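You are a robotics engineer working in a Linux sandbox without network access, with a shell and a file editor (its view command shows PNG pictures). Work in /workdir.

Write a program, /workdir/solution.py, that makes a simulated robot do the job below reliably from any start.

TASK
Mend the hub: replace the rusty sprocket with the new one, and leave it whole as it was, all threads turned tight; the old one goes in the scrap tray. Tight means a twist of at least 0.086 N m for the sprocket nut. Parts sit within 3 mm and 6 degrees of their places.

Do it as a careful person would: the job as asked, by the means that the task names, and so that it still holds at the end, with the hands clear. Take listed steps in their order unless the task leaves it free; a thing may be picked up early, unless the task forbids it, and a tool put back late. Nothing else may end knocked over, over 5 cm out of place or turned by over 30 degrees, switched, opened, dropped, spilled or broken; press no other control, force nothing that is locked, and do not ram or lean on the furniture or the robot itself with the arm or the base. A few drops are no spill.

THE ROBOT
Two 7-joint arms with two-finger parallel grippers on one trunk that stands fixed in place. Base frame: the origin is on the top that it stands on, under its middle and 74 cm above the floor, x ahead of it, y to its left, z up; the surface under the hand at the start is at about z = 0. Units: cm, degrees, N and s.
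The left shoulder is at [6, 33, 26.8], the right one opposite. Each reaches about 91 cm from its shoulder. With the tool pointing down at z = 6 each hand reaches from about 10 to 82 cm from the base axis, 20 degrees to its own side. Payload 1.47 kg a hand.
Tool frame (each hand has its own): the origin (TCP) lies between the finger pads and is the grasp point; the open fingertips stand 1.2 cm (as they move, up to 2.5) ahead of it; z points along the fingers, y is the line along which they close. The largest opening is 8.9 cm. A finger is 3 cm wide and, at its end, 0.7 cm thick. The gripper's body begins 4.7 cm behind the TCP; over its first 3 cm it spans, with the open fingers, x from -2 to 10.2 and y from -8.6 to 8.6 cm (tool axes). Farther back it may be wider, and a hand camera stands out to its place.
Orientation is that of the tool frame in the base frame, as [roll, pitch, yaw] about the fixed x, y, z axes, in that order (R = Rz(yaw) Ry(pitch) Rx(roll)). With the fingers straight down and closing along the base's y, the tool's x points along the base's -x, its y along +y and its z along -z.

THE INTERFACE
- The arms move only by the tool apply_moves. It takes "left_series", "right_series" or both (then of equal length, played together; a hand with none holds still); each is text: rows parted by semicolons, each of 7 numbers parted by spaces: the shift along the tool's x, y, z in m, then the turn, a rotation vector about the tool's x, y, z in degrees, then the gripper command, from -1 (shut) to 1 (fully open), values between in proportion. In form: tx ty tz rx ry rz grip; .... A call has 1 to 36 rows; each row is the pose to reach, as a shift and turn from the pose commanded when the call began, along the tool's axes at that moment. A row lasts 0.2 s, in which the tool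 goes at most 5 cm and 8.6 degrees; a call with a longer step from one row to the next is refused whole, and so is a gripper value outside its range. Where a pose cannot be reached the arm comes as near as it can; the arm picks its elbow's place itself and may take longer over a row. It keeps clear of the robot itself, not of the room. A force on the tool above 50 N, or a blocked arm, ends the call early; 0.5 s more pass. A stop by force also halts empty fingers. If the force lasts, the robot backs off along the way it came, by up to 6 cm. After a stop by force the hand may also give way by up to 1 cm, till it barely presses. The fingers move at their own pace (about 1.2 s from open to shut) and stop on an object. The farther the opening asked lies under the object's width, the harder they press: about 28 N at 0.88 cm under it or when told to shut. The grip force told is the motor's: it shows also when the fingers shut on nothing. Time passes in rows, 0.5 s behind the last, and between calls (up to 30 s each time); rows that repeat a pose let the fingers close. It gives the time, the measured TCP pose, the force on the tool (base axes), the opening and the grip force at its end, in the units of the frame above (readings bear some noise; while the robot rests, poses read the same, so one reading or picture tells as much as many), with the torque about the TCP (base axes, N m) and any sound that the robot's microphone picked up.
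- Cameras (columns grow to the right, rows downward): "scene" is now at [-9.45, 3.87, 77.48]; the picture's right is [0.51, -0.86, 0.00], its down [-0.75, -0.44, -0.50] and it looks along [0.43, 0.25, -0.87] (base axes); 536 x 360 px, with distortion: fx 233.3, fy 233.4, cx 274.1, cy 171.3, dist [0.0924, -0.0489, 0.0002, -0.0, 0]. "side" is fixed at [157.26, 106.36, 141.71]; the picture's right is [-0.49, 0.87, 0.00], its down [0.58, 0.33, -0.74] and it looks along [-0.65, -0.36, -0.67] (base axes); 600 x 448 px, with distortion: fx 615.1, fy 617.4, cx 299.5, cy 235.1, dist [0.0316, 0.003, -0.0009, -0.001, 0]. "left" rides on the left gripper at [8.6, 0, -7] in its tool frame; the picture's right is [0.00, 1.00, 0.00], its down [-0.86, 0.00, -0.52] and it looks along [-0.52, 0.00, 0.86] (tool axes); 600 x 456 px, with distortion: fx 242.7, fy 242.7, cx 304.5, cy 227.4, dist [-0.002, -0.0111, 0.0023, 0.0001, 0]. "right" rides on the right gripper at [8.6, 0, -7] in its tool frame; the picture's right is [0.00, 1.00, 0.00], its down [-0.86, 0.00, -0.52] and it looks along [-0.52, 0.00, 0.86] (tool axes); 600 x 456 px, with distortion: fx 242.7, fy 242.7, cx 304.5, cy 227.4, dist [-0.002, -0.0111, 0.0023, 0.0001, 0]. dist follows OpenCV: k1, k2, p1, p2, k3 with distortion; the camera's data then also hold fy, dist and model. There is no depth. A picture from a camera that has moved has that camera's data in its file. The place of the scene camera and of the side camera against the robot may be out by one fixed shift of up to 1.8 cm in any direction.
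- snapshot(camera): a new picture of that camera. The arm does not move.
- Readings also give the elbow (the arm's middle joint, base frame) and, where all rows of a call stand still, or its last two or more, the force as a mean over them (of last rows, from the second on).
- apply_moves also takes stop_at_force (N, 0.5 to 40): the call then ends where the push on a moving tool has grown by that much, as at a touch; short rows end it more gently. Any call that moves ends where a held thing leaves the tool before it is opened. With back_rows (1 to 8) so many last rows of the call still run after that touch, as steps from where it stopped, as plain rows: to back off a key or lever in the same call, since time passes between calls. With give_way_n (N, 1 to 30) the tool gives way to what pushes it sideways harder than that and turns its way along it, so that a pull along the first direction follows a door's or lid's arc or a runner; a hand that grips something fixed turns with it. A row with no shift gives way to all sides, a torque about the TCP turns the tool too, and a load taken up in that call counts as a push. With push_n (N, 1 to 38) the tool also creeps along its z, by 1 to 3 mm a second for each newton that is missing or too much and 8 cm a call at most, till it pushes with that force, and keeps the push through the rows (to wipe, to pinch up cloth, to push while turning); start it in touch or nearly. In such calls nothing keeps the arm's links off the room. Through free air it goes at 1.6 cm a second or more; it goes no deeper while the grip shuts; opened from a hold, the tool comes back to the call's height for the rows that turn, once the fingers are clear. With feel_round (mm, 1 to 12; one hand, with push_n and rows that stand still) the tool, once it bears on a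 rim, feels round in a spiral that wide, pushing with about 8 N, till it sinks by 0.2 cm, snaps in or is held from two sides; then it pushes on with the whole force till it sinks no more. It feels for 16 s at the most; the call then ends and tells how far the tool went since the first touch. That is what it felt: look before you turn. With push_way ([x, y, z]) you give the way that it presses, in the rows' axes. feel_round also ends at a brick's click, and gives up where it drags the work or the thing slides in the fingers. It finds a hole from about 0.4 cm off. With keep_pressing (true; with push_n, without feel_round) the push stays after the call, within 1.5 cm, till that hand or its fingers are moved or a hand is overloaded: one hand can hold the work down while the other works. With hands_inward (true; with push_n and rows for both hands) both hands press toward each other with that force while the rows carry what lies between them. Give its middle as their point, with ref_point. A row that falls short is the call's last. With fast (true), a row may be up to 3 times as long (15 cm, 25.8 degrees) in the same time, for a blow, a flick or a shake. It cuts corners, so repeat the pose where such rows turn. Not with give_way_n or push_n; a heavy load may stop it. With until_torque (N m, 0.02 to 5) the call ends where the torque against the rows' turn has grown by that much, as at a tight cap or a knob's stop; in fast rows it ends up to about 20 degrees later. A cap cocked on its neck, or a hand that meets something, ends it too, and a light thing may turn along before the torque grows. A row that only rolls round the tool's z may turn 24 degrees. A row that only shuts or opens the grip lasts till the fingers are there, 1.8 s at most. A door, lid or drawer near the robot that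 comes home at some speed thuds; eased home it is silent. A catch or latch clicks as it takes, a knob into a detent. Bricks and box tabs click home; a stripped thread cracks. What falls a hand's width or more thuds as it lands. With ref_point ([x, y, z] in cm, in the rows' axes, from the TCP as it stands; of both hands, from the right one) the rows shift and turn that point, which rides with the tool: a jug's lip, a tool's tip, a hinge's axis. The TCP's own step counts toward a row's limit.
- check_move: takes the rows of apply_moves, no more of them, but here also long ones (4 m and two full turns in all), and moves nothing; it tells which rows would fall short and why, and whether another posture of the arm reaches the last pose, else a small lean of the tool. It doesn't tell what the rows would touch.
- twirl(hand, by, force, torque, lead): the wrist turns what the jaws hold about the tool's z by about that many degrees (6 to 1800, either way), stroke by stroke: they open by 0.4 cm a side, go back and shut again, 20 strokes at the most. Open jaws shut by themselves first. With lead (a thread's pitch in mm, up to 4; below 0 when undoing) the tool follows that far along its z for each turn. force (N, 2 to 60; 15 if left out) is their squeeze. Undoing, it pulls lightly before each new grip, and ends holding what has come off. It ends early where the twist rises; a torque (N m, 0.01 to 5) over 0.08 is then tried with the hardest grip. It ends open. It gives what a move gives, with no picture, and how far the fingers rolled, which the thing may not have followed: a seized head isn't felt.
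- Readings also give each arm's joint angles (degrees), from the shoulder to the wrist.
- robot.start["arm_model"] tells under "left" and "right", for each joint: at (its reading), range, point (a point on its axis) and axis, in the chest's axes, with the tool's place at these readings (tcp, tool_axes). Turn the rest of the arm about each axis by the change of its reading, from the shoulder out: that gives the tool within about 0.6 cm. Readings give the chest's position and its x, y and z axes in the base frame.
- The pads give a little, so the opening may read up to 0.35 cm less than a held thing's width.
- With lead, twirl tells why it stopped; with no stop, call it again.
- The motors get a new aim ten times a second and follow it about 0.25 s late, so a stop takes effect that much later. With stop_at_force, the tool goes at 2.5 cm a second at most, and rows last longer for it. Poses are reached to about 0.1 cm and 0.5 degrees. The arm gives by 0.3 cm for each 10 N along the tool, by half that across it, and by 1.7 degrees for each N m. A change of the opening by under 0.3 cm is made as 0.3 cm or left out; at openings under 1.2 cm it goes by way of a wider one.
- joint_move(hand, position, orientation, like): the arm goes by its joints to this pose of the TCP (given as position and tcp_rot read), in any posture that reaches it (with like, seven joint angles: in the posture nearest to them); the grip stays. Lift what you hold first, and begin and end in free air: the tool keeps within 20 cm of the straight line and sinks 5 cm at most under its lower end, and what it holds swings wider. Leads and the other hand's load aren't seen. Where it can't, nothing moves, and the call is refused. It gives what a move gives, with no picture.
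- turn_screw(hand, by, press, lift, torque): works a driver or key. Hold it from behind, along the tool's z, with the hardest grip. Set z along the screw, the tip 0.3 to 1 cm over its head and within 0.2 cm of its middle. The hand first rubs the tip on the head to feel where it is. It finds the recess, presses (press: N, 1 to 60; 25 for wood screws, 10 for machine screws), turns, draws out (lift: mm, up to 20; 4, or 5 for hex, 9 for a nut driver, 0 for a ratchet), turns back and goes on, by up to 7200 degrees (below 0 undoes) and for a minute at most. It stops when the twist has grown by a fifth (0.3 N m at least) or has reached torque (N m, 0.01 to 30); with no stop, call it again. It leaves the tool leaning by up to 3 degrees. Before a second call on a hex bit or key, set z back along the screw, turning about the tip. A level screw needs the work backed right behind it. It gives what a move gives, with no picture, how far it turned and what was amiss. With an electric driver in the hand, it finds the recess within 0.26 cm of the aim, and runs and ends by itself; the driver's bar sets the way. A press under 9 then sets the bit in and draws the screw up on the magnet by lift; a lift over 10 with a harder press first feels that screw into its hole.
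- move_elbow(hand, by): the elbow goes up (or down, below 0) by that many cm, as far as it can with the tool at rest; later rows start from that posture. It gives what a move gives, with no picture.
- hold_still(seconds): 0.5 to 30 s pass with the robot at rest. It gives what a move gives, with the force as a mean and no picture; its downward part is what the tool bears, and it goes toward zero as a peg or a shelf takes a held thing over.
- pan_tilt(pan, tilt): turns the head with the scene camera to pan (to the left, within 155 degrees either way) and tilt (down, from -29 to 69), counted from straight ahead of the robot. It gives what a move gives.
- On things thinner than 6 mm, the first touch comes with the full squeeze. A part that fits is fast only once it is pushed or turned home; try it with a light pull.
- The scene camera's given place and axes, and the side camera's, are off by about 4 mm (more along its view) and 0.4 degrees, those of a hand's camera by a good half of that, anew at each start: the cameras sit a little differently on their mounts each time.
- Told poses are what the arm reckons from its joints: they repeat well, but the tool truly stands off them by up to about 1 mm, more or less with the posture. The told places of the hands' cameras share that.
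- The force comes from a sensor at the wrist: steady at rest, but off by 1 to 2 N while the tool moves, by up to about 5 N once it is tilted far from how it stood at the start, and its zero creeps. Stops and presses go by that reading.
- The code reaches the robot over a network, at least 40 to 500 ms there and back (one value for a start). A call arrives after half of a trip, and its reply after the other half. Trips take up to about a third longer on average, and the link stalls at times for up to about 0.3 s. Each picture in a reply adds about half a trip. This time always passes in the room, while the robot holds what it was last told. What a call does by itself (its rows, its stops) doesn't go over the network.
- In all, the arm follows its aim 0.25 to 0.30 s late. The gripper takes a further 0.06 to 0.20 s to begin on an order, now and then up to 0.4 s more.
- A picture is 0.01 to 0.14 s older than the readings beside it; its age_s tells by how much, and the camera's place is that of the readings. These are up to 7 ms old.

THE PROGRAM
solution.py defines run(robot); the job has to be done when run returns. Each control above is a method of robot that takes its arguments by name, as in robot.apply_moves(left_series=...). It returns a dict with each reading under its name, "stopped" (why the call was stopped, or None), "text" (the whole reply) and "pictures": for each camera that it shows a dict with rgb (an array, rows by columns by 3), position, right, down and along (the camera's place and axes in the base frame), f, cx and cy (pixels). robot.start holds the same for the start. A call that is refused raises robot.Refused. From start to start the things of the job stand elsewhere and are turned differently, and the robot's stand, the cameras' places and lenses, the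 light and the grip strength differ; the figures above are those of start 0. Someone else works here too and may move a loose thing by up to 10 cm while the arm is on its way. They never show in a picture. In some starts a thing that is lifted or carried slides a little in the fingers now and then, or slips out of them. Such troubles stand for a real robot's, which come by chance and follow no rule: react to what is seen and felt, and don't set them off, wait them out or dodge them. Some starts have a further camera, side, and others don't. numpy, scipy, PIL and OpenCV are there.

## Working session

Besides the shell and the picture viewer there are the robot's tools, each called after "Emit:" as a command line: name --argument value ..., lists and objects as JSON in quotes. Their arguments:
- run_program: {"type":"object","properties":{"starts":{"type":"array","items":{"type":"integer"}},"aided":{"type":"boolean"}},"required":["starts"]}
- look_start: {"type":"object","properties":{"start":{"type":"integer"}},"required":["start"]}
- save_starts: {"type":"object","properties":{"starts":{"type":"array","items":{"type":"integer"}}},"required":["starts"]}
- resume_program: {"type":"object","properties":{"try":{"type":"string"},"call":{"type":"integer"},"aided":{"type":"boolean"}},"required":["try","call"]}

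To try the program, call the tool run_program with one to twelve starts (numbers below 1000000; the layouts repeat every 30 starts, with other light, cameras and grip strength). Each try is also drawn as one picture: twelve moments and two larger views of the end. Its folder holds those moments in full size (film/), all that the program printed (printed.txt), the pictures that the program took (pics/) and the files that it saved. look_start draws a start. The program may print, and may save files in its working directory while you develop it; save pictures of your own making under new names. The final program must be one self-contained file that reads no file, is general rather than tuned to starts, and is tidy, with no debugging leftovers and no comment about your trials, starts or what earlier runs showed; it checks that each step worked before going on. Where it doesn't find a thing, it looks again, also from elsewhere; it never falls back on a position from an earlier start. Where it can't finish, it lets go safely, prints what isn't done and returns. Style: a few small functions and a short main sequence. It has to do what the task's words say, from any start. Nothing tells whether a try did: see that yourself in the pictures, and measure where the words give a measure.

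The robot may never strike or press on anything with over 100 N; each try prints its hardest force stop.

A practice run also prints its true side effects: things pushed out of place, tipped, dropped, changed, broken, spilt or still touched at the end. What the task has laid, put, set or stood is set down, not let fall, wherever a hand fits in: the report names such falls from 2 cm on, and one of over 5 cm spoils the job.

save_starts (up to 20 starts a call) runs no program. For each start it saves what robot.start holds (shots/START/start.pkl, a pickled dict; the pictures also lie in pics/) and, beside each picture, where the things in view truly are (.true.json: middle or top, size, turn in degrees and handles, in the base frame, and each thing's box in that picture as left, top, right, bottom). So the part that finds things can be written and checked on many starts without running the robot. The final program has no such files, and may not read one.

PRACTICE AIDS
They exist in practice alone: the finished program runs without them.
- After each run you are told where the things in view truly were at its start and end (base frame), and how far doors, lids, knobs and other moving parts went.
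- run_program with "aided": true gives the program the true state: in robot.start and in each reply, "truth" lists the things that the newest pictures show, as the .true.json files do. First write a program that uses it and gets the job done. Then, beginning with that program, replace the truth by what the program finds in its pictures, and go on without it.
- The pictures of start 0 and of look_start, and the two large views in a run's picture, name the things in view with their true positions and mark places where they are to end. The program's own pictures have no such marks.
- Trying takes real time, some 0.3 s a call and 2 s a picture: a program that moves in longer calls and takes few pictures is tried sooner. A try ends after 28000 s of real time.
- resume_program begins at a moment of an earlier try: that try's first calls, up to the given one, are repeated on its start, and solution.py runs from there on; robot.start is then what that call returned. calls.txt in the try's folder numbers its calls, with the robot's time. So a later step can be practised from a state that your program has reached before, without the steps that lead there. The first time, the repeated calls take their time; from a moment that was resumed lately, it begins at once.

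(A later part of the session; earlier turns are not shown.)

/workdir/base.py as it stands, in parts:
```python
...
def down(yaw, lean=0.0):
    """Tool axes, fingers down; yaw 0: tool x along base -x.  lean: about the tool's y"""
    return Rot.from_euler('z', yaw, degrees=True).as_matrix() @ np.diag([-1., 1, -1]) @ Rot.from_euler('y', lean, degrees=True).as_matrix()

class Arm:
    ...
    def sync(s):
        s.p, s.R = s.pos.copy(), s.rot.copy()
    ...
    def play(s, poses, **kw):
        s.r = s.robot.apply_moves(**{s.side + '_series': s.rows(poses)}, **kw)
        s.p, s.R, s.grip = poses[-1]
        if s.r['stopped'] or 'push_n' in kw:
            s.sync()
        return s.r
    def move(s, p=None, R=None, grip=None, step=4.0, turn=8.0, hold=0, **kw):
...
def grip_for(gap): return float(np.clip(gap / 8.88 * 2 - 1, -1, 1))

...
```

View /workdir/pics/m0.png

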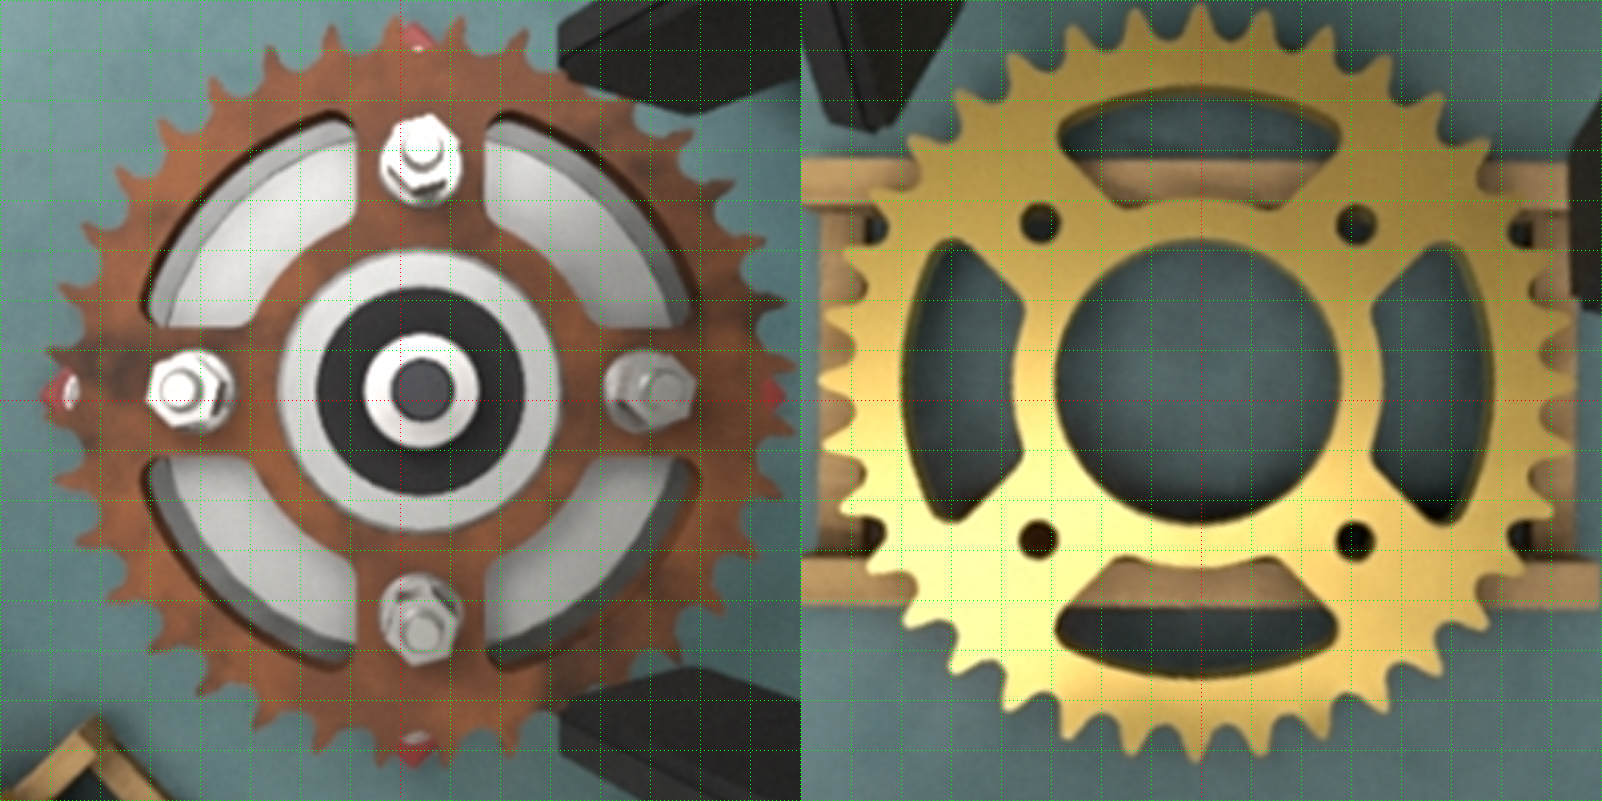

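View /workdir/pics/m1.png

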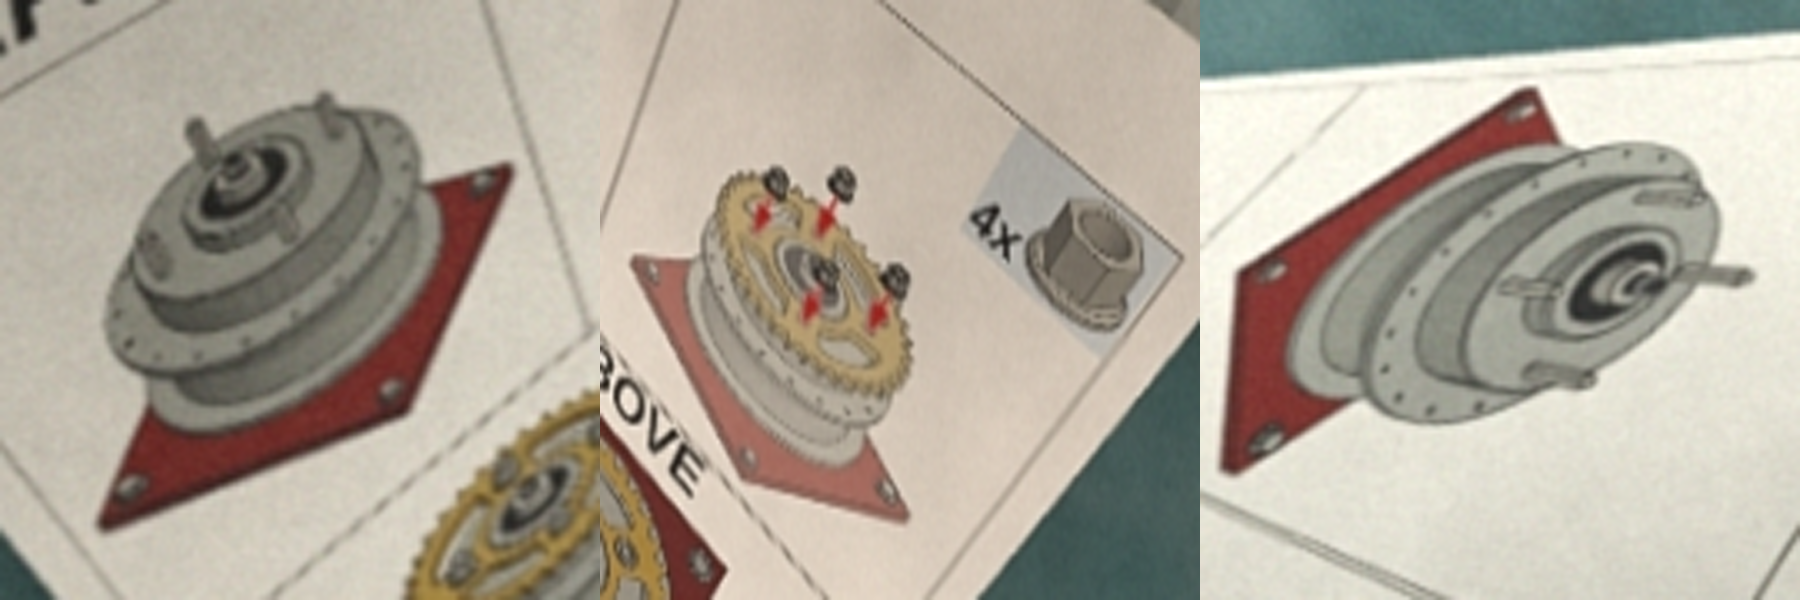

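```bash
cd /workdir; cat >> base.py <<'E'

def brief(a, tag=''):
    r = a.r; s = a.side
    print(tag, 't', r['t'], 'pos', r[s+'_position'], 'rot', r[s+'_tcp_rot'], 'F', r[s+'_contact_force'], 'M', r[s+'_moment'], 'gap', r[s+'_finger_gap'], 'gf', r[s+'_grip_force'], 'j7', r[s+'_joint angles'][6], 'stop', r['stopped'])
    known = ('t:', 'left_', 'right_', 'chest', 'head')
    for l in r['text'].split('\n'):
        if not l.startswith(known) and 'joints allow' not in l: print('    |', l)
def truth(a, name='sprocket nut', cam=None):
    r = a.robot.snapshot(camera=cam or a.side)
    for t in r['truth']:
        if name in t['name']: print('    T', t['name'], t['centre'], t['yaw'], t['tilt'], t['foot_top_z'])
    return r['pictures'][cam or a.side]
E
cat > ex2.py <<'E'
def run(robot):
    L = Arm(robot, 'left'); Rr = Arm(robot, 'right')
    Rr.move([30, -20, 38])
    n = np.array([35.3, 32.8])
    L.move([*n, 18], down(-90), grip=grip_for(2.4), hold=3); brief(L)
    L.move([*n, 13.2], hold=2); brief(L); truth(L)
    L.move([*n, 11.5], step=0.2, stop_at_force=3); brief(L, 'touch')
    L.move([*n, 12.3], hold=2); brief(L); truth(L)
    for yaw in (-90, -80, -70, -60, -50, -40):
        L.move([*n, 12.3], down(yaw), grip=grip_for(2.4), hold=2)
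        L.move(grip=grip_for(1.0)); L.move(hold=2); brief(L, 'shut %d' % yaw)
        L.move(grip=grip_for(2.4))
    truth(L)
    L.move([*n, 12.3], down(-75), grip=grip_for(2.4), hold=2)
    for k in range(8):
        L.r = robot.twirl(hand='left', by=-720, lead=-1.25, force=20); L.sync(); brief(L, 'twirl'); truth(L)
        if k == 0: print(L.r.keys())
        if 'come' in L.r['text'] or 'came' in L.r['text']: break
E
cat base.py ex2.py > solution.py
```

```text
(no output)
```

Emit:
run_program --starts '[0]' --aided true

```text
start 0: the program ran to its end; ended at 249 s after 41 calls; force stops 0; side effects: rs nut is still touched; picture: runs/004_start0/film.png
truly, at the start (base frame, cm): new sprocket middle [17.6, 13.2, 2.0], turned -136.0 degrees; sprocket nut middle [30.8, 28.3, 10.0], turned -135.0 degrees; sprocket nut middle [35.3, 32.8, 10.0], turned -135.0 degrees; sprocket nut middle [30.8, 37.3, 10.0], turned -135.0 degrees; sprocket nut middle [26.3, 32.8, 10.0], turned -135.0 degrees; rusty sprocket middle [30.8, 32.8, 9.2], turned -135.0 degrees; scrap top [47.9, 53.2, 0.4], turned -134.0 degrees; scrap tray middle [47.9, 53.2, 1.8], turned -134.0 degrees; sprocket rest middle [17.6, 13.2, 0.8], turned -136.0 degrees; leaflet middle [60.7, 9.4, 13.3], turned -129.0 degrees
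truly, at the end (base frame, cm): new sprocket middle [17.6, 13.2, 2.0], turned -136.0 degrees; sprocket nut middle [30.8, 28.3, 10.0], turned -135.0 degrees; sprocket nut middle [35.3, 32.7, 11.3], turned 117.0 degrees; sprocket nut middle [30.8, 37.3, 10.0], turned -135.0 degrees; sprocket nut middle [26.3, 32.8, 10.0], turned -135.0 degrees; rusty sprocket middle [30.8, 32.8, 9.2], turned -135.0 degrees; scrap top [47.9, 53.2, 0.4], turned -134.0 degrees; scrap tray middle [47.9, 53.2, 1.8], turned -134.0 degrees; sprocket rest middle [17.6, 13.2, 0.8], turned -136.0 degrees; leaflet middle [60.7, 9.4, 13.3], turned -129.0 degrees
p None
    T sprocket nut [30.8, 28.3, 10.0] -135.0 0 [9.5, 10.5]
    T sprocket nut [35.3, 32.8, 10.0] -135.0 0 [9.5, 10.5]
    T sprocket nut [30.8, 37.3, 10.0] -135.0 0 [9.5, 10.5]
    T sprocket nut [26.3, 32.8, 10.0] -135.0 0 [9.5, 10.5]
twirl t 108.4 pos [35.36, 32.81, 12.56] rot [-179.3, -0.4, 105.4] F [-0.2, 0.1, -0.3] M [0.0, -0.03, 0.0] gap 2.19 gf 0.0 j7 91.0 stop None
    | fingers rolled: -720.0
    | strokes: 6
    T sprocket nut [30.8, 28.3, 10.0] -135.0 0 [9.5, 10.5]
    T sprocket nut [35.3, 32.8, 10.3] -137.0 0 [9.8, 10.8]
    T sprocket nut [30.8, 37.3, 10.0] -135.0 0 [9.5, 10.5]
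    T sprocket nut [26.3, 32.8, 10.0] -135.0 0 [9.5, 10.5]
dict_keys(['stopped', 'text', 't', 'left_position', 'left_tcp_rot', 'left_contact_force', 'left_mean force', 'left_moment', 'left_finger_gap', 'left_grip_force', 'left_joint angles', 'left_elbow', 'right_position', 'right_tcp_rot', 'right_contact_force', 'right_mean force', 'right_moment', 'right_finger_gap', 'right_grip_force', 'right_joint angles', 'right_elbow', 'chest position', 'chest axes', 'head pan, tilt', 'fingers rolled', 'strokes', 'truth', 'pictures'])
twirl t 169.0 pos [35.4, 32.79, 12.81] rot [-179.0, -0.6, 105.8] F [0.0, 0.2, 0.0] M [-0.03, 0.01, 0.0] gap 2.13 gf 0.0 j7 90.8 stop None
    | fingers rolled: -720.0
    | strokes: 6
    T sprocket nut [30.8, 28.3, 10.0] -135.0 0 [9.5, 10.5]
    T sprocket nut [35.3, 32.8, 10.5] -164.0 0 [10.0, 11.0]
    T sprocket nut [30.8, 37.3, 10.0] -135.0 0 [9.5, 10.5]
    T sprocket nut [26.3, 32.8, 10.0] -135.0 0 [9.5, 10.5]
twirl t 228.8 pos [35.36, 32.82, 13.09] rot [-178.7, -0.8, 106.3] F [0.0, -0.1, -0.6] M [0.01, 0.0, 0.0] gap 1.92 gf 0.1 j7 91.1 stop None
    | fingers rolled: -720.0
    | strokes: 6
    T sprocket nut [30.8, 28.3, 10.0] -135.0 0 [9.5, 10.5]
    T sprocket nut [35.3, 32.8, 10.7] -164.0 0 [10.2, 11.2]
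    T sprocket nut [30.8, 37.3, 10.0] -135.0 0 [9.5, 10.5]
    T sprocket nut [26.3, 32.8, 10.0] -135.0 0 [9.5, 10.5]
twirl t 248.1 pos [35.38, 32.76, 13.66] rot [179.1, -1.5, -153.3] F [0.2, -0.2, -0.1] M [0.03, 0.03, 0.0] gap 1.2 gf 27.9 j7 172.2 stop it has come off its thread and is still held
    | fingers rolled: -280.0
    | strokes: 3
    | stopped: it has come off its thread and is still held
    T sprocket nut [30.8, 28.3, 10.0] -135.0 0 [9.5, 10.5]
    T sprocket nut [35.3, 32.7, 11.3] 117.0 3 [10.7, 11.8]
    T sprocket nut [30.8, 37.3, 10.0] -135.0 0 [9.5, 10.5]
    T sprocket nut [26.3, 32.8, 10.0] -135.0 0 [9.5, 10.5]
```

```bash
cd /workdir; cat $(ls -d runs/* | tail -1)/printed.txt
```

```text
 t 6.5 pos [35.29, 32.78, 17.99] rot [180.0, 0.1, 90.0] F [0.1, 0.0, 0.1] M [0.01, 0.01, 0.0] gap 2.4 gf 0.0 j7 83.4 stop None
 t 8.0 pos [35.28, 32.8, 13.2] rot [180.0, 0.1, 90.0] F [-0.2, -0.1, 0.0] M [0.02, -0.03, 0.0] gap 2.4 gf 0.1 j7 83.4 stop None
    T sprocket nut [30.8, 28.3, 10.0] -135.0 0 [9.5, 10.5]
    T sprocket nut [35.3, 32.8, 10.0] -135.0 0 [9.5, 10.5]
    T sprocket nut [30.8, 37.3, 10.0] -135.0 0 [9.5, 10.5]
    T sprocket nut [26.3, 32.8, 10.0] -135.0 0 [9.5, 10.5]
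touch t 10.6 pos [35.36, 32.79, 12.13] rot [180.0, 0.1, 90.0] F [-0.2, 0.1, 0.1] M [0.0, -0.02, 0.01] gap 2.4 gf 0.1 j7 83.5 stop stopped in row 8 (left hand): the force on the tool changed by as much as was asked; the commanded pose now lies on the row's line, as far along as the tool got
    | stopped in row 8 (left hand): the force on the tool changed by as much as was asked; the commanded pose now lies on the row's line, as far along as the tool got
 t 12.0 pos [35.23, 32.85, 12.34] rot [180.0, 0.1, 90.1] F [-0.1, 0.0, -0.2] M [0.01, -0.03, 0.0] gap 2.4 gf 0.1 j7 83.4 stop None
    T sprocket nut [30.8, 28.3, 10.0] -135.0 0 [9.5, 10.5]
    T sprocket nut [35.3, 32.8, 10.0] -135.0 0 [9.5, 10.5]
    T sprocket nut [30.8, 37.3, 10.0] -135.0 0 [9.5, 10.5]
    T sprocket nut [26.3, 32.8, 10.0] -135.0 0 [9.5, 10.5]
shut -90 t 16.6 pos [35.32, 32.84, 12.34] rot [179.7, 0.0, 90.0] F [2.4, 1.8, -0.1] M [0.01, -0.12, -0.05] gap 1.32 gf 17.1 j7 83.4 stop None
shut -80 t 22.2 pos [35.32, 32.79, 12.35] rot [179.5, 0.2, 99.9] F [2.7, -0.7, 0.9] M [-0.05, -0.09, -0.01] gap 1.35 gf 17.4 j7 92.2 stop None
shut -70 t 28.1 pos [35.32, 32.8, 12.3] rot [179.9, -0.1, 110.0] F [2.8, 1.9, -0.3] M [0.01, -0.04, 0.02] gap 1.35 gf 17.3 j7 101.7 stop None
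shut -60 t 34.0 pos [35.3, 32.82, 12.31] rot [179.7, -0.1, 119.9] F [2.5, 1.7, -0.3] M [0.03, -0.07, 0.05] gap 1.32 gf 17.5 j7 110.7 stop None
shut -50 t 39.7 pos [35.3, 32.81, 12.32] rot [179.6, 0.2, 130.3] F [2.2, 1.7, -0.5] M [0.05, -0.08, 0.07] gap 1.23 gf 15.4 j7 119.9 stop None
shut -40 t 45.5 pos [35.29, 32.84, 12.31] rot [179.8, 0.3, 140.0] F [1.8, 1.8, -0.1] M [0.05, -0.08, -0.07] gap 1.23 gf 15.5 j7 128.4 stop None
    T sprocket nut [30.8, 28.3, 10.0] -135.0 0 [9.5, 10.5]
    T sprocket nut [35.3, 32.8, 10.0] -135.0 0 [9.5, 10.5]
    T sprocket nut [30.8, 37.3, 10.0] -135.0 0 [9.5, 10.5]
    T sprocket nut [26.3, 32.8, 10.0] -135.0 0 [9.5, 10.5]
twirl t 108.4 pos [35.36, 32.81, 12.56] rot [-179.3, -0.4, 105.4] F [-0.2, 0.1, -0.3] M [0.0, -0.03, 0.0] gap 2.19 gf 0.0 j7 91.0 stop None
    | fingers rolled: -720.0
    | strokes: 6
    T sprocket nut [30.8, 28.3, 10.0] -135.0 0 [9.5, 10.5]
    T sprocket nut [35.3, 32.8, 10.3] -137.0 0 [9.8, 10.8]
    T sprocket nut [30.8, 37.3, 10.0] -135.0 0 [9.5, 10.5]
    T sprocket nut [26.3, 32.8, 10.0] -135.0 0 [9.5, 10.5]
dict_keys(['stopped', 'text', 't', 'left_position', 'left_tcp_rot', 'left_contact_force', 'left_mean force', 'left_moment', 'left_finger_gap', 'left_grip_force', 'left_joint angles', 'left_elbow', 'right_position', 'right_tcp_rot', 'right_contact_force', 'right_mean force', 'right_moment', 'right_finger_gap', 'right_grip_force', 'right_joint angles', 'right_elbow', 'chest position', 'chest axes', 'head pan, tilt', 'fingers rolled', 'strokes', 'truth', 'pictures'])
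twirl t 169.0 pos [35.4, 32.79, 12.81] rot [-179.0, -0.6, 105.8] F [0.0, 0.2, 0.0] M [-0.03, 0.01, 0.0] gap 2.13 gf 0.0 j7 90.8 stop None
    | fingers rolled: -720.0
    | strokes: 6
    T sprocket nut [30.8, 28.3, 10.0] -135.0 0 [9.5, 10.5]
    T sprocket nut [35.3, 32.8, 10.5] -164.0 0 [10.0, 11.0]
    T sprocket nut [30.8, 37.3, 10.0] -135.0 0 [9.5, 10.5]
    T sprocket nut [26.3, 32.8, 10.0] -135.0 0 [9.5, 10.5]
twirl t 228.8 pos [35.36, 32.82, 13.09] rot [-178.7, -0.8, 106.3] F [0.0, -0.1, -0.6] M [0.01, 0.0, 0.0] gap 1.92 gf 0.1 j7 91.1 stop None
    | fingers rolled: -720.0
    | strokes: 6
    T sprocket nut [30.8, 28.3, 10.0] -135.0 0 [9.5, 10.5]
    T sprocket nut [35.3, 32.8, 10.7] -164.0 0 [10.2, 11.2]
    T sprocket nut [30.8, 37.3, 10.0] -135.0 0 [9.5, 10.5]
    T sprocket nut [26.3, 32.8, 10.0] -135.0 0 [9.5, 10.5]
twirl t 248.1 pos [35.38, 32.76, 13.66] rot [179.1, -1.5, -153.3] F [0.2, -0.2, -0.1] M [0.03, 0.03, 0.0] gap 1.2 gf 27.9 j7 172.2 stop it has come off its thread and is still held
    | fingers rolled: -280.0
    | strokes: 3
    | stopped: it has come off its thread and is still held
    T sprocket nut [30.8, 28.3, 10.0] -135.0 0 [9.5, 10.5]
    T sprocket nut [35.3, 32.7, 11.3] 117.0 3 [10.7, 11.8]
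    T sprocket nut [30.8, 37.3, 10.0] -135.0 0 [9.5, 10.5]
    T sprocket nut [26.3, 32.8, 10.0] -135.0 0 [9.5, 10.5]
```

```bash
cd /workdir; cat >> base.py <<'E'
import time
T0 = time.time()
_b = brief
def brief(a, tag=''):
    _b(a, '[%.0f] ' % (time.time() - T0) + tag)

OPEN = grip_for(2.2)
def stroke(a, xy, z0, y0, turn, grip, pull=0.12, reopen=True, **kw):
    """from the end of the last stroke: open, go back to yaw y0, shut, turn"""
    poses = []
    n = int(np.ceil(abs(turn) / 23.5))
    if reopen:
        p = a.p.copy()
        poses += [(p + [0, 0, 1e-3 * (k + 1)], a.R, OPEN) for k in range(2)]
        poses += [(np.array([*xy, z0]), down(y0 + turn * (1 - k / n)), OPEN) for k in range(1, n + 1)]
    poses += [(np.array([*xy, z0 + 1e-3 * k]), down(y0), OPEN if k < 1 else grip) for k in range(4)]
    poses += [(np.array([*xy, z0 + 0.125 * turn / 360 * k / n]), down(y0 + turn * k / n), grip) for k in range(1, n + 1)]
    poses += [(poses[-1][0] + [0, 0, pull], poses[-1][1], grip)] * 3
    return a.play(poses, **kw)
E
cat > ex3.py <<'E'
def run(robot):
    L = Arm(robot, 'left'); Rr = Arm(robot, 'right')
    Rr.move([30, -20, 38])
    nuts = [(35.3, 32.8), (26.3, 32.8), (30.8, 37.3), (30.8, 28.3)]
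    spots = [(40, 18), (35, 18), (30, 16), (45, 30)]
    for i, n in enumerate(nuts):
        L.move([*n, 18], down(-165), grip=OPEN); L.move([*n, 18], down(-285+5), grip=OPEN); L.move([*n, 18], down(-285)); brief(L)
        L.move([*n, 12.3], hold=1); brief(L)
        z = 12.3
        for k in range(12):
            try:
                stroke(L, n, z, -285, 300, -1, reopen=k > 0, **({'fast': True} if i % 2 else {}))
            except robot.Refused as e:
                print('refused', e)
                stroke(L, n, z, -285, 300, -1, reopen=k > 0, fast=True)
            z += 0.125 * 300 / 360
            brief(L, 'stroke %d z %.2f' % (k, L.p[2])); print(L.r.get('left_mean force'), L.r['left_joint angles'])
            if i == 0: truth(L)
            if k > 4 and L.r['left_contact_force'][2] > -1.0: break
        L.move([*n, z + 1.5], hold=1); brief(L, 'lift'); truth(L)
        L.move([*n, 18]); L.move([*n, 18], down(-105)); L.move([*spots[i], 18]); L.move([*spots[i], 4])
        L.move([*spots[i], 2], step=0.15, stop_at_force=2); brief(L, 'down')
        L.move(grip=OPEN); brief(L); truth(L)
        L.move([*spots[i], 8]); truth(L); L.move([*spots[i], 18])
E
cat base.py ex3.py > solution.py
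```

```text
(no output)
```

Emit:
run_program --starts '[0]' --aided true

```text
start 0: the program ran to its end; ended at 383 s after 106 calls; force stops 0; side effects: none; picture: runs/005_start0/film.png
truly, at the start (base frame, cm): new sprocket middle [17.6, 13.2, 2.0], turned -136.0 degrees; sprocket nut middle [30.8, 28.3, 10.0], turned -135.0 degrees; sprocket nut middle [35.3, 32.8, 10.0], turned -135.0 degrees; sprocket nut middle [30.8, 37.3, 10.0], turned -135.0 degrees; sprocket nut middle [26.3, 32.8, 10.0], turned -135.0 degrees; rusty sprocket middle [30.8, 32.8, 9.2], turned -135.0 degrees; scrap top [47.9, 53.2, 0.4], turned -134.0 degrees; scrap tray middle [47.9, 53.2, 1.8], turned -134.0 degrees; sprocket rest middle [17.6, 13.2, 0.8], turned -136.0 degrees; leaflet middle [60.7, 9.4, 13.3], turned -129.0 degrees
truly, at the end (base frame, cm): new sprocket middle [17.6, 13.2, 2.0], turned -136.0 degrees; sprocket nut middle [45.0, 29.8, 0.5], turned -15.0 degrees; sprocket nut middle [40.0, 18.0, 0.5], turned -15.0 degrees; sprocket nut middle [30.0, 16.1, 0.5], turned -15.0 degrees; sprocket nut middle [35.0, 17.9, 0.5], turned -15.0 degrees; rusty sprocket middle [30.8, 32.8, 9.2], turned -135.0 degrees; scrap top [47.9, 53.2, 0.4], turned -134.0 degrees; leaflet middle [60.7, 9.4, 13.3], turned -129.0 degrees; scrap tray middle [47.9, 53.2, 1.8], turned -134.0 degrees; sprocket rest middle [17.6, 13.2, 0.8], turned -136.0 degrees
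0.0, -164.9] F [0.9, -0.1, -3.1] M [-0.02, -0.08, -0.01] gap 1.2 gf 27.8 j7 169.1 stop None
[1.29, 0.27, -2.54] [-39.9, -56.9, 52.6, 163.8, 46.0, 67.5, 169.1]
[444] stroke 4 z 12.94 t 338.2 pos [30.75, 28.29, 12.77] rot [179.9, 0.1, -165.0] F [1.1, 0.6, -2.8] M [-0.06, -0.02, 0.0] gap 1.2 gf 27.9 j7 168.9 stop None
[1.42, 0.66, -2.48] [-40.1, -57.3, 52.6, 163.7, 46.0, 67.9, 168.9]
[456] stroke 5 z 13.04 t 346.9 pos [30.76, 28.3, 12.87] rot [-179.9, 0.0, -165.1] F [0.9, 0.7, -3.0] M [-0.04, -0.05, 0.0] gap 1.2 gf 28.3 j7 168.7 stop None
[0.59, 1.45, -2.16] [-40.1, -57.3, 52.3, 163.6, 45.9, 68.1, 168.7]
[466] stroke 6 z 13.15 t 355.3 pos [30.77, 28.29, 13.0] rot [-180.0, 0.1, -164.9] F [0.5, -0.2, -2.3] M [-0.02, -0.07, -0.01] gap 1.2 gf 28.0 j7 168.9 stop None
[0.83, -0.01, -1.99] [-40.2, -57.6, 52.3, 163.5, 45.9, 68.4, 168.9]
[478] stroke 7 z 13.25 t 363.9 pos [30.76, 28.24, 13.16] rot [-180.0, 0.1, -165.0] F [-0.1, 0.4, -0.3] M [-0.01, -0.02, -0.03] gap 1.2 gf 27.6 j7 168.7 stop None
[-0.1, 0.53, -0.25] [-40.3, -58.1, 52.2, 163.3, 45.9, 69.0, 168.7]
[480] lift t 365.0 pos [30.75, 28.29, 14.63] rot [-180.0, 0.1, -165.0] F [-0.2, 0.2, 0.0] M [-0.03, -0.04, -0.03] gap 1.2 gf 27.9 j7 169.0 stop None
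    T sprocket nut [30.9, 28.3, 12.3] 105.0 0 [11.8, 12.9]
    T sprocket nut [40.0, 18.0, 0.5] -15.0 0 [0.0, 1.0]
    T sprocket nut [30.0, 16.1, 0.5] -15.0 0 [0.0, 1.0]
    T sprocket nut [35.0, 17.9, 0.5] -15.0 0 [0.0, 1.0]
[500] down t 377.9 pos [44.99, 29.96, 2.77] rot [-180.0, 0.1, 75.1] F [0.1, -0.3, -0.2] M [0.05, -0.01, -0.02] gap 1.2 gf 27.9 j7 87.7 stop stopped in row 10 (left hand): the force on the tool changed by as much as was asked; the commanded pose now lies on the row's line, as far along as the tool got
    | stopped in row 10 (left hand): the force on the tool changed by as much as was asked; the commanded pose now lies on the row's line, as far along as the tool got
[502]  t 379.2 pos [44.99, 29.96, 2.76] rot [-180.0, 0.1, 75.1] F [0.1, -0.1, -0.3] M [0.02, 0.0, -0.02] gap 2.25 gf 0.0 j7 87.7 stop None
    T sprocket nut [45.0, 29.8, 0.5] -15.0 0 [0.0, 1.0]
    T sprocket nut [40.0, 18.0, 0.5] -15.0 0 [0.0, 1.0]
    T sprocket nut [30.0, 16.1, 0.5] -15.0 0 [0.0, 1.0]
    T sprocket nut [35.0, 17.9, 0.5] -15.0 0 [0.0, 1.0]
    T sprocket nut [45.0, 29.8, 0.5] -15.0 0 [0.0, 1.0]
    T sprocket nut [40.0, 18.0, 0.5] -15.0 0 [0.0, 1.0]
    T sprocket nut [30.0, 16.1, 0.5] -15.0 0 [0.0, 1.0]
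    T sprocket nut [35.0, 17.9, 0.5] -15.0 0 [0.0, 1.0]
```

```bash
cd /workdir; cat $(ls -d runs/* | tail -1)/printed.txt | grep -v "10.0\] -135.0" | cut -c1-260
```

```text
[11]  t 13.2 pos [35.23, 32.82, 17.99] rot [-180.0, 0.0, -105.0] F [-0.1, 0.3, 0.3] M [-0.04, 0.0, 0.0] gap 2.19 gf 0.1 j7 -91.4 stop None
[12]  t 14.6 pos [35.33, 32.81, 12.3] rot [-180.0, 0.0, -105.0] F [-0.2, 0.0, -0.1] M [0.0, -0.04, 0.0] gap 2.19 gf 0.1 j7 -91.7 stop None
[27] stroke 0 z 12.52 t 20.0 pos [35.29, 32.83, 12.38] rot [-179.8, 0.0, -165.1] F [0.3, 0.0, -2.9] M [-0.05, -0.09, 0.02] gap 1.2 gf 28.0 j7 173.9 stop None
[0.76, -0.19, -2.59] [-38.1, -33.2, 40.3, 159.3, 27.6, 50.6, 173.9]
    T sprocket nut [35.3, 32.8, 10.1] 165.0 0 [9.6, 10.6]
[43] stroke 1 z 12.63 t 29.4 pos [35.31, 32.83, 12.47] rot [-179.9, -0.1, -165.0] F [1.3, 0.2, -3.2] M [0.0, 0.0, 0.02] gap 1.2 gf 28.6 j7 172.2 stop None
[1.32, 0.7, -3.06] [-41.1, -34.6, 43.2, 158.9, 29.8, 51.8, 172.2]
    T sprocket nut [35.3, 32.8, 10.2] 105.0 0 [9.7, 10.7]
[57] stroke 2 z 12.73 t 38.9 pos [35.29, 32.82, 12.56] rot [-179.8, 0.0, -164.9] F [1.5, -0.7, -2.5] M [0.0, -0.02, 0.01] gap 1.2 gf 28.1 j7 170.1 stop None
[1.6, -0.47, -2.34] [-43.9, -36.4, 45.9, 158.7, 32.4, 53.2, 170.1]
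    T sprocket nut [35.3, 32.8, 10.3] 45.0 0 [9.8, 10.8]
[70] stroke 3 z 12.84 t 48.2 pos [35.31, 32.8, 12.73] rot [-179.9, 0.0, -164.9] F [1.1, 0.1, -2.8] M [0.01, -0.02, 0.02] gap 1.2 gf 27.9 j7 170.6 stop None
[1.21, 0.07, -2.62] [-43.3, -36.3, 45.3, 158.5, 31.8, 53.3, 170.6]
    T sprocket nut [35.3, 32.8, 10.4] -15.0 0 [9.9, 10.9]
[82] stroke 4 z 12.94 t 57.2 pos [35.29, 32.81, 12.82] rot [-179.9, 0.0, -164.8] F [0.8, 0.0, -2.9] M [0.01, -0.04, 0.02] gap 1.2 gf 28.4 j7 170.8 stop None
[1.08, 0.24, -2.68] [-43.0, -36.3, 44.9, 158.5, 31.5, 53.4, 170.8]
    T sprocket nut [35.3, 32.8, 10.5] -75.0 0 [10.0, 11.0]
[93] stroke 5 z 13.04 t 66.4 pos [35.3, 32.8, 12.91] rot [-179.8, 0.1, -165.1] F [0.8, -0.4, -2.5] M [0.02, -0.02, 0.02] gap 1.2 gf 27.5 j7 167.8 stop None
[0.8, 0.04, -2.24] [-46.7, -38.8, 48.3, 158.2, 34.9, 55.3, 167.8]
    T sprocket nut [35.3, 32.8, 10.6] -136.0 0 [10.1, 11.1]
[104] stroke 6 z 13.15 t 75.5 pos [35.32, 32.83, 12.98] rot [-180.0, 0.0, -164.8] F [1.1, -0.2, -3.0] M [-0.02, -0.02, 0.01] gap 1.2 gf 27.9 j7 168.6 stop None
[1.46, -0.26, -2.66] [-46.3, -38.5, 48.0, 158.0, 34.3, 55.3, 168.6]
    T sprocket nut [35.3, 32.8, 10.7] 165.0 0 [10.2, 11.2]
[115] stroke 7 z 13.25 t 84.5 pos [35.27, 32.8, 13.17] rot [179.9, 0.0, -165.0] F [-0.2, 0.2, -0.3] M [-0.02, -0.04, 0.0] gap 1.2 gf 27.4 j7 168.7 stop None
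[-0.05, 0.02, -0.12] [-45.9, -38.7, 47.4, 157.9, 33.8, 55.7, 168.7]
    T sprocket nut [35.3, 32.8, 10.9] 105.0 0 [10.4, 11.4]
[117] lift t 86.0 pos [35.29, 32.8, 14.59] rot [179.9, 0.0, -165.0] F [0.1, 0.0, -0.4] M [0.0, 0.01, 0.0] gap 1.2 gf 27.6 j7 168.8 stop None
    T sprocket nut [35.3, 32.8, 12.3] 105.0 0 [11.8, 12.8]
[134] down t 97.3 pos [40.04, 18.03, 2.8] rot [180.0, 0.0, 75.1] F [-0.2, 0.6, 0.3] M [-0.06, -0.03, 0.0] gap 1.2 gf 27.5 j7 107.9 stop stopped in row 10 (left hand): the force on the tool changed by as much as was asked; the commanded pose now lies on the row
    | stopped in row 10 (left hand): the force on the tool changed by as much as was asked; the commanded pose now lies on the row's line, as far along as the tool got
[135]  t 98.7 pos [40.04, 18.04, 2.79] rot [180.0, 0.0, 75.1] F [-0.2, 0.2, -0.4] M [-0.02, -0.03, 0.0] gap 2.25 gf 0.1 j7 108.0 stop None
    T sprocket nut [40.0, 18.0, 0.5] -15.0 0 [0.0, 1.0]
    T sprocket nut [40.0, 18.0, 0.5] -15.0 0 [0.0, 1.0]
[144]  t 109.3 pos [26.32, 32.8, 17.98] rot [-179.8, -0.2, -105.3] F [0.2, -0.2, -0.2] M [0.03, 0.02, -0.01] gap 2.25 gf 0.1 j7 -84.6 stop None
[145]  t 110.7 pos [26.25, 32.73, 12.27] rot [-179.9, -0.2, -105.2] F [0.3, 0.4, -0.1] M [-0.05, 0.04, 0.01] gap 2.25 gf 0.1 j7 -84.6 stop None
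[158] stroke 0 z 12.52 t 116.0 pos [26.23, 32.81, 12.38] rot [180.0, -0.1, -164.7] F [0.3, 2.6, -0.9] M [0.07, 0.04, 0.01] gap 1.2 gf 27.8 j7 162.6 stop None
[0.25, 2.9, -1.09] [-38.1, -67.2, 43.3, 172.4, 41.4, 72.9, 162.6]
[173] stroke 1 z 12.63 t 124.8 pos [26.32, 32.82, 12.49] rot [-179.8, 0.0, -165.1] F [1.3, 0.0, -3.0] M [-0.01, 0.0, 0.01] gap 1.2 gf 27.5 j7 162.5 stop None
[1.5, -0.05, -2.82] [-37.7, -66.9, 42.6, 172.5, 40.9, 72.5, 162.5]
[186] stroke 2 z 12.73 t 133.4 pos [26.3, 32.8, 12.61] rot [-180.0, 0.1, -164.9] F [0.9, 0.0, -2.8] M [-0.04, -0.08, 0.0] gap 1.2 gf 27.9 j7 162.3 stop None
[1.25, -0.02, -2.57] [-38.3, -67.4, 43.1, 172.2, 41.2, 73.1, 162.3]
[197] stroke 3 z 12.84 t 142.1 pos [26.31, 32.81, 12.69] rot [179.9, 0.0, -165.2] F [0.7, -0.4, -2.9] M [0.02, -0.03, 0.01] gap 1.2 gf 28.7 j7 162.0 stop None
[0.93, -0.29, -2.7] [-38.5, -67.7, 43.2, 172.1, 41.2, 73.4, 162.0]
[207] stroke 4 z 12.94 t 150.7 pos [26.33, 32.82, 12.76] rot [-179.9, -0.2, -164.9] F [0.5, -0.2, -3.0] M [0.0, -0.04, 0.01] gap 1.2 gf 28.0 j7 162.3 stop None
[0.58, 0.02, -2.71] [-38.4, -67.1, 42.5, 171.9, 40.6, 73.4, 162.3]
[216] stroke 5 z 13.04 t 159.4 pos [26.31, 32.83, 12.89] rot [-179.9, 0.0, -165.2] F [0.9, 0.1, -2.5] M [-0.01, -0.01, 0.01] gap 1.2 gf 28.2 j7 161.9 stop None
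[0.98, 0.31, -2.24] [-38.5, -67.7, 42.4, 171.9, 40.7, 73.8, 161.9]
[227] stroke 6 z 13.15 t 168.2 pos [26.32, 32.82, 12.97] rot [179.8, -0.1, -165.0] F [0.8, 0.4, -2.9] M [0.0, -0.02, 0.02] gap 1.2 gf 27.9 j7 162.1 stop None
[1.11, 0.6, -2.59] [-38.9, -67.9, 42.9, 171.6, 40.8, 74.2, 162.1]
[238] stroke 7 z 13.25 t 176.7 pos [26.29, 32.77, 13.17] rot [-179.9, 0.3, -165.1] F [-0.2, 0.2, -0.1] M [0.03, 0.02, 0.0] gap 1.2 gf 28.1 j7 161.8 stop None
[-0.25, 0.46, -0.2] [-38.9, -68.8, 42.6, 171.7, 40.9, 74.8, 161.8]
[240] lift t 177.8 pos [26.27, 32.78, 14.62] rot [-179.9, 0.3, -165.1] F [0.3, 0.0, 0.0] M [0.02, 0.05, 0.0] gap 1.2 gf 28.3 j7 161.8 stop None
    T sprocket nut [40.0, 18.0, 0.5] -15.0 0 [0.0, 1.0]
    T sprocket nut [26.3, 32.8, 12.3] 105.0 1 [11.8, 12.8]
[260] down t 189.7 pos [35.0, 17.95, 2.75] rot [179.9, 0.0, 75.0] F [0.0, 0.2, 0.2] M [-0.01, 0.0, -0.01] gap 1.2 gf 28.3 j7 101.1 stop stopped in row 11 (left hand): the force on the tool changed by as much as was asked; the commanded pose now lies on the row
    | stopped in row 11 (left hand): the force on the tool changed by as much as was asked; the commanded pose now lies on the row's line, as far along as the tool got
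[261]  t 191.1 pos [35.0, 17.95, 2.75] rot [179.9, 0.0, 75.0] F [0.1, -0.1, 0.0] M [0.02, 0.03, -0.01] gap 2.25 gf 0.1 j7 101.1 stop None
    T sprocket nut [40.0, 18.0, 0.5] -15.0 0 [0.0, 1.0]
    T sprocket nut [35.0, 17.9, 0.5] -15.0 0 [0.0, 1.0]
    T sprocket nut [40.0, 18.0, 0.5] -15.0 0 [0.0, 1.0]
    T sprocket nut [35.0, 17.9, 0.5] -15.0 0 [0.0, 1.0]
[271]  t 201.5 pos [30.8, 37.38, 17.97] rot [179.9, 0.1, -104.9] F [-0.1, 0.4, 0.0] M [-0.06, -0.01, -0.01] gap 2.25 gf 0.2 j7 -94.0 stop None
[272]  t 202.9 pos [30.79, 37.27, 12.31] rot [179.9, 0.1, -104.8] F [-0.2, 0.0, 0.0] M [0.0, -0.03, 0.01] gap 2.25 gf 0.0 j7 -93.5 stop None
[285] stroke 0 z 12.52 t 208.0 pos [30.81, 37.3, 12.4] rot [-179.9, 0.0, -165.2] F [0.8, 0.1, -2.3] M [0.01, 0.0, 0.01] gap 1.2 gf 27.7 j7 165.6 stop None
[0.72, -0.16, -2.31] [-37.5, -41.8, 30.5, 166.5, 25.0, 53.8, 165.6]
[298] stroke 1 z 12.63 t 217.0 pos [30.87, 37.34, 12.53] rot [-180.0, 0.1, -165.3] F [0.8, 1.1, -2.9] M [-0.03, 0.02, 0.02] gap 1.2 gf 27.7 j7 165.6 stop None
[0.97, 0.91, -2.61] [-37.7, -42.0, 30.7, 166.4, 25.0, 54.0, 165.6]
[309] stroke 2 z 12.73 t 226.0 pos [30.81, 37.32, 12.64] rot [-179.9, 0.1, -165.2] F [1.1, 0.1, -3.4] M [-0.01, 0.0, 0.0] gap 1.2 gf 27.4 j7 165.3 stop None
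[1.34, 0.24, -2.96] [-38.0, -42.4, 30.8, 166.3, 25.2, 54.5, 165.3]
[318] stroke 3 z 12.84 t 234.8 pos [30.87, 37.31, 12.71] rot [-179.9, -0.2, -164.9] F [1.0, 0.5, -3.4] M [0.04, -0.05, 0.01] gap 1.2 gf 27.7 j7 165.4 stop None
[1.23, 0.41, -3.18] [-38.5, -42.3, 31.2, 165.9, 25.3, 54.9, 165.4]
[328] stroke 4 z 12.94 t 243.8 pos [30.88, 37.32, 12.8] rot [180.0, 0.0, -165.0] F [1.9, 0.6, -4.3] M [0.0, -0.04, -0.01] gap 1.2 gf 28.0 j7 165.9 stop None
[1.51, 0.96, -2.72] [-37.6, -42.3, 30.4, 166.1, 24.7, 54.7, 165.9]
[337] stroke 5 z 13.04 t 253.1 pos [30.83, 37.32, 12.92] rot [180.0, 0.1, -164.9] F [1.0, 0.5, -2.7] M [0.01, -0.02, 0.01] gap 1.2 gf 28.2 j7 165.6 stop None
[1.12, 0.7, -2.7] [-38.1, -42.8, 30.7, 166.0, 25.1, 55.2, 165.6]
[347] stroke 6 z 13.15 t 261.7 pos [30.83, 37.32, 13.04] rot [180.0, 0.0, -165.0] F [1.4, -0.1, -3.0] M [0.06, 0.04, 0.01] gap 1.2 gf 28.4 j7 165.2 stop None
[1.44, -0.12, -2.66] [-38.6, -43.0, 31.1, 165.8, 25.3, 55.6, 165.2]
[356] stroke 7 z 13.25 t 270.7 pos [30.81, 37.31, 13.27] rot [179.9, -0.1, -165.1] F [-0.2, 0.0, -0.6] M [0.0, -0.03, -0.01] gap 1.2 gf 27.5 j7 165.7 stop None
[0.0, 0.11, -0.37] [-38.2, -43.3, 30.6, 165.6, 24.7, 56.1, 165.7]
[358] lift t 272.1 pos [30.8, 37.3, 14.62] rot [179.9, 0.0, -165.1] F [0.0, 0.0, -0.4] M [0.01, -0.01, 0.0] gap 1.2 gf 28.0 j7 165.7 stop None
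    T sprocket nut [40.0, 18.0, 0.5] -15.0 0 [0.0, 1.0]
    T sprocket nut [30.8, 37.3, 12.3] 105.0 0 [11.8, 12.8]
    T sprocket nut [35.0, 17.9, 0.5] -15.0 0 [0.0, 1.0]
[374] down t 284.5 pos [30.04, 16.09, 2.97] rot [-179.9, 0.0, 75.0] F [0.1, -0.1, -0.2] M [0.02, 0.01, -0.01] gap 1.2 gf 27.5 j7 100.0 stop stopped in row 9 (left hand): the force on the tool changed by as much as was asked; the commanded pose now lies on the 
    | stopped in row 9 (left hand): the force on the tool changed by as much as was asked; the commanded pose now lies on the row's line, as far along as the tool got
[377]  t 286.5 pos [30.04, 16.09, 2.97] rot [-179.9, 0.0, 75.0] F [0.2, -0.1, -0.2] M [0.02, 0.02, -0.01] gap 2.25 gf 0.0 j7 100.1 stop None
    T sprocket nut [40.0, 18.0, 0.5] -15.0 0 [0.0, 1.0]
    T sprocket nut [30.0, 16.1, 0.5] -15.0 0 [0.0, 1.0]
    T sprocket nut [35.0, 17.9, 0.5] -15.0 0 [0.0, 1.0]
    T sprocket nut [40.0, 18.0, 0.5] -15.0 0 [0.0, 1.0]
    T sprocket nut [30.0, 16.1, 0.5] -15.0 0 [0.0, 1.0]
    T sprocket nut [35.0, 17.9, 0.5] -15.0 0 [0.0, 1.0]
[386]  t 297.0 pos [30.73, 28.24, 17.94] rot [-179.9, -0.2, -105.0] F [-0.2, -0.3, -0.3] M [0.05, -0.02, -0.02] gap 2.25 gf 0.1 j7 -77.0 stop None
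[386]  t 298.4 pos [30.72, 28.32, 12.29] rot [-180.0, -0.2, -104.9] F [0.1, 0.0, 0.1] M [0.01, 0.01, -0.01] gap 2.25 gf 0.0 j7 -77.0 stop None
[396] stroke 0 z 12.52 t 303.5 pos [30.76, 28.31, 12.44] rot [179.9, 0.1, -165.1] F [0.9, 0.7, -1.9] M [-0.06, -0.03, 0.0] gap 1.2 gf 28.0 j7 174.2 stop None
[1.58, 0.59, -1.41] [-33.2, -50.7, 47.1, 164.9, 40.0, 61.6, 174.2]
[410] stroke 1 z 12.63 t 312.1 pos [30.71, 28.29, 12.5] rot [179.9, 0.0, -164.9] F [0.3, 2.9, -1.2] M [0.04, -0.04, -0.01] gap 1.2 gf 27.8 j7 169.1 stop None
[0.36, 2.9, -1.25] [-40.0, -56.9, 53.0, 163.9, 46.3, 67.4, 169.1]
[421] stroke 2 z 12.73 t 320.9 pos [30.75, 28.3, 12.57] rot [179.8, 0.0, -165.1] F [0.9, 0.3, -3.3] M [0.0, -0.04, 0.0] gap 1.2 gf 27.9 j7 169.4 stop None
[1.22, 1.15, -2.88] [-39.4, -56.4, 52.5, 163.9, 45.6, 66.9, 169.4]
[433] stroke 3 z 12.84 t 329.6 pos [30.76, 28.3, 12.68] rot [179.9, 0.0, -164.9] F [0.9, -0.1, -3.1] M [-0.02, -0.08, -0.01] gap 1.2 gf 27.8 j7 169.1 stop None
[1.29, 0.27, -2.54] [-39.9, -56.9, 52.6, 163.8, 46.0, 67.5, 169.1]
[444] stroke 4 z 12.94 t 338.2 pos [30.75, 28.29, 12.77] rot [179.9, 0.1, -165.0] F [1.1, 0.6, -2.8] M [-0.06, -0.02, 0.0] gap 1.2 gf 27.9 j7 168.9 stop None
[1.42, 0.66, -2.48] [-40.1, -57.3, 52.6, 163.7, 46.0, 67.9, 168.9]
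[456] stroke 5 z 13.04 t 346.9 pos [30.76, 28.3, 12.87] rot [-179.9, 0.0, -165.1] F [0.9, 0.7, -3.0] M [-0.04, -0.05, 0.0] gap 1.2 gf 28.3 j7 168.7 stop None
[0.59, 1.45, -2.16] [-40.1, -57.3, 52.3, 163.6, 45.9, 68.1, 168.7]
[466] stroke 6 z 13.15 t 355.3 pos [30.77, 28.29, 13.0] rot [-180.0, 0.1, -164.9] F [0.5, -0.2, -2.3] M [-0.02, -0.07, -0.01] gap 1.2 gf 28.0 j7 168.9 stop None
[0.83, -0.01, -1.99] [-40.2, -57.6, 52.3, 163.5, 45.9, 68.4, 168.9]
[478] stroke 7 z 13.25 t 363.9 pos [30.76, 28.24, 13.16] rot [-180.0, 0.1, -165.0] F [-0.1, 0.4, -0.3] M [-0.01, -0.02, -0.03] gap 1.2 gf 27.6 j7 168.7 stop None
[-0.1, 0.53, -0.25] [-40.3, -58.1, 52.2, 163.3, 45.9, 69.0, 168.7]
[480] lift t 365.0 pos [30.75, 28.29, 14.63] rot [-180.0, 0.1, -165.0] F [-0.2, 0.2, 0.0] M [-0.03, -0.04, -0.03] gap 1.2 gf 27.9 j7 169.0 stop None
    T sprocket nut [30.9, 28.3, 12.3] 105.0 0 [11.8, 12.9]
    T sprocket nut [40.0, 18.0, 0.5] -15.0 0 [0.0, 1.0]
    T sprocket nut [30.0, 16.1, 0.5] -15.0 0 [0.0, 1.0]
    T sprocket nut [35.0, 17.9, 0.5] -15.0 0 [0.0, 1.0]
[500] down t 377.9 pos [44.99, 29.96, 2.77] rot [-180.0, 0.1, 75.1] F [0.1, -0.3, -0.2] M [0.05, -0.01, -0.02] gap 1.2 gf 27.9 j7 87.7 stop stopped in row 10 (left hand): the force on the tool changed by as much as was asked; the commanded pose now lies on the
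    | stopped in row 10 (left hand): the force on the tool changed by as much as was asked; the commanded pose now lies on the row's line, as far along as the tool got
[502]  t 379.2 pos [44.99, 29.96, 2.76] rot [-180.0, 0.1, 75.1] F [0.1, -0.1, -0.3] M [0.02, 0.0, -0.02] gap 2.25 gf 0.0 j7 87.7 stop None
    T sprocket nut [45.0, 29.8, 0.5] -15.0 0 [0.0, 1.0]
    T sprocket nut [40.0, 18.0, 0.5] -15.0 0 [0.0, 1.0]
    T sprocket nut [30.0, 16.1, 0.5] -15.0 0 [0.0, 1.0]
    T sprocket nut [35.0, 17.9, 0.5] -15.0 0 [0.0, 1.0]
    T sprocket nut [45.0, 29.8, 0.5] -15.0 0 [0.0, 1.0]
    T sprocket nut [40.0, 18.0, 0.5] -15.0 0 [0.0, 1.0]
    T sprocket nut [30.0, 16.1, 0.5] -15.0 0 [0.0, 1.0]
    T sprocket nut [35.0, 17.9, 0.5] -15.0 0 [0.0, 1.0]
```

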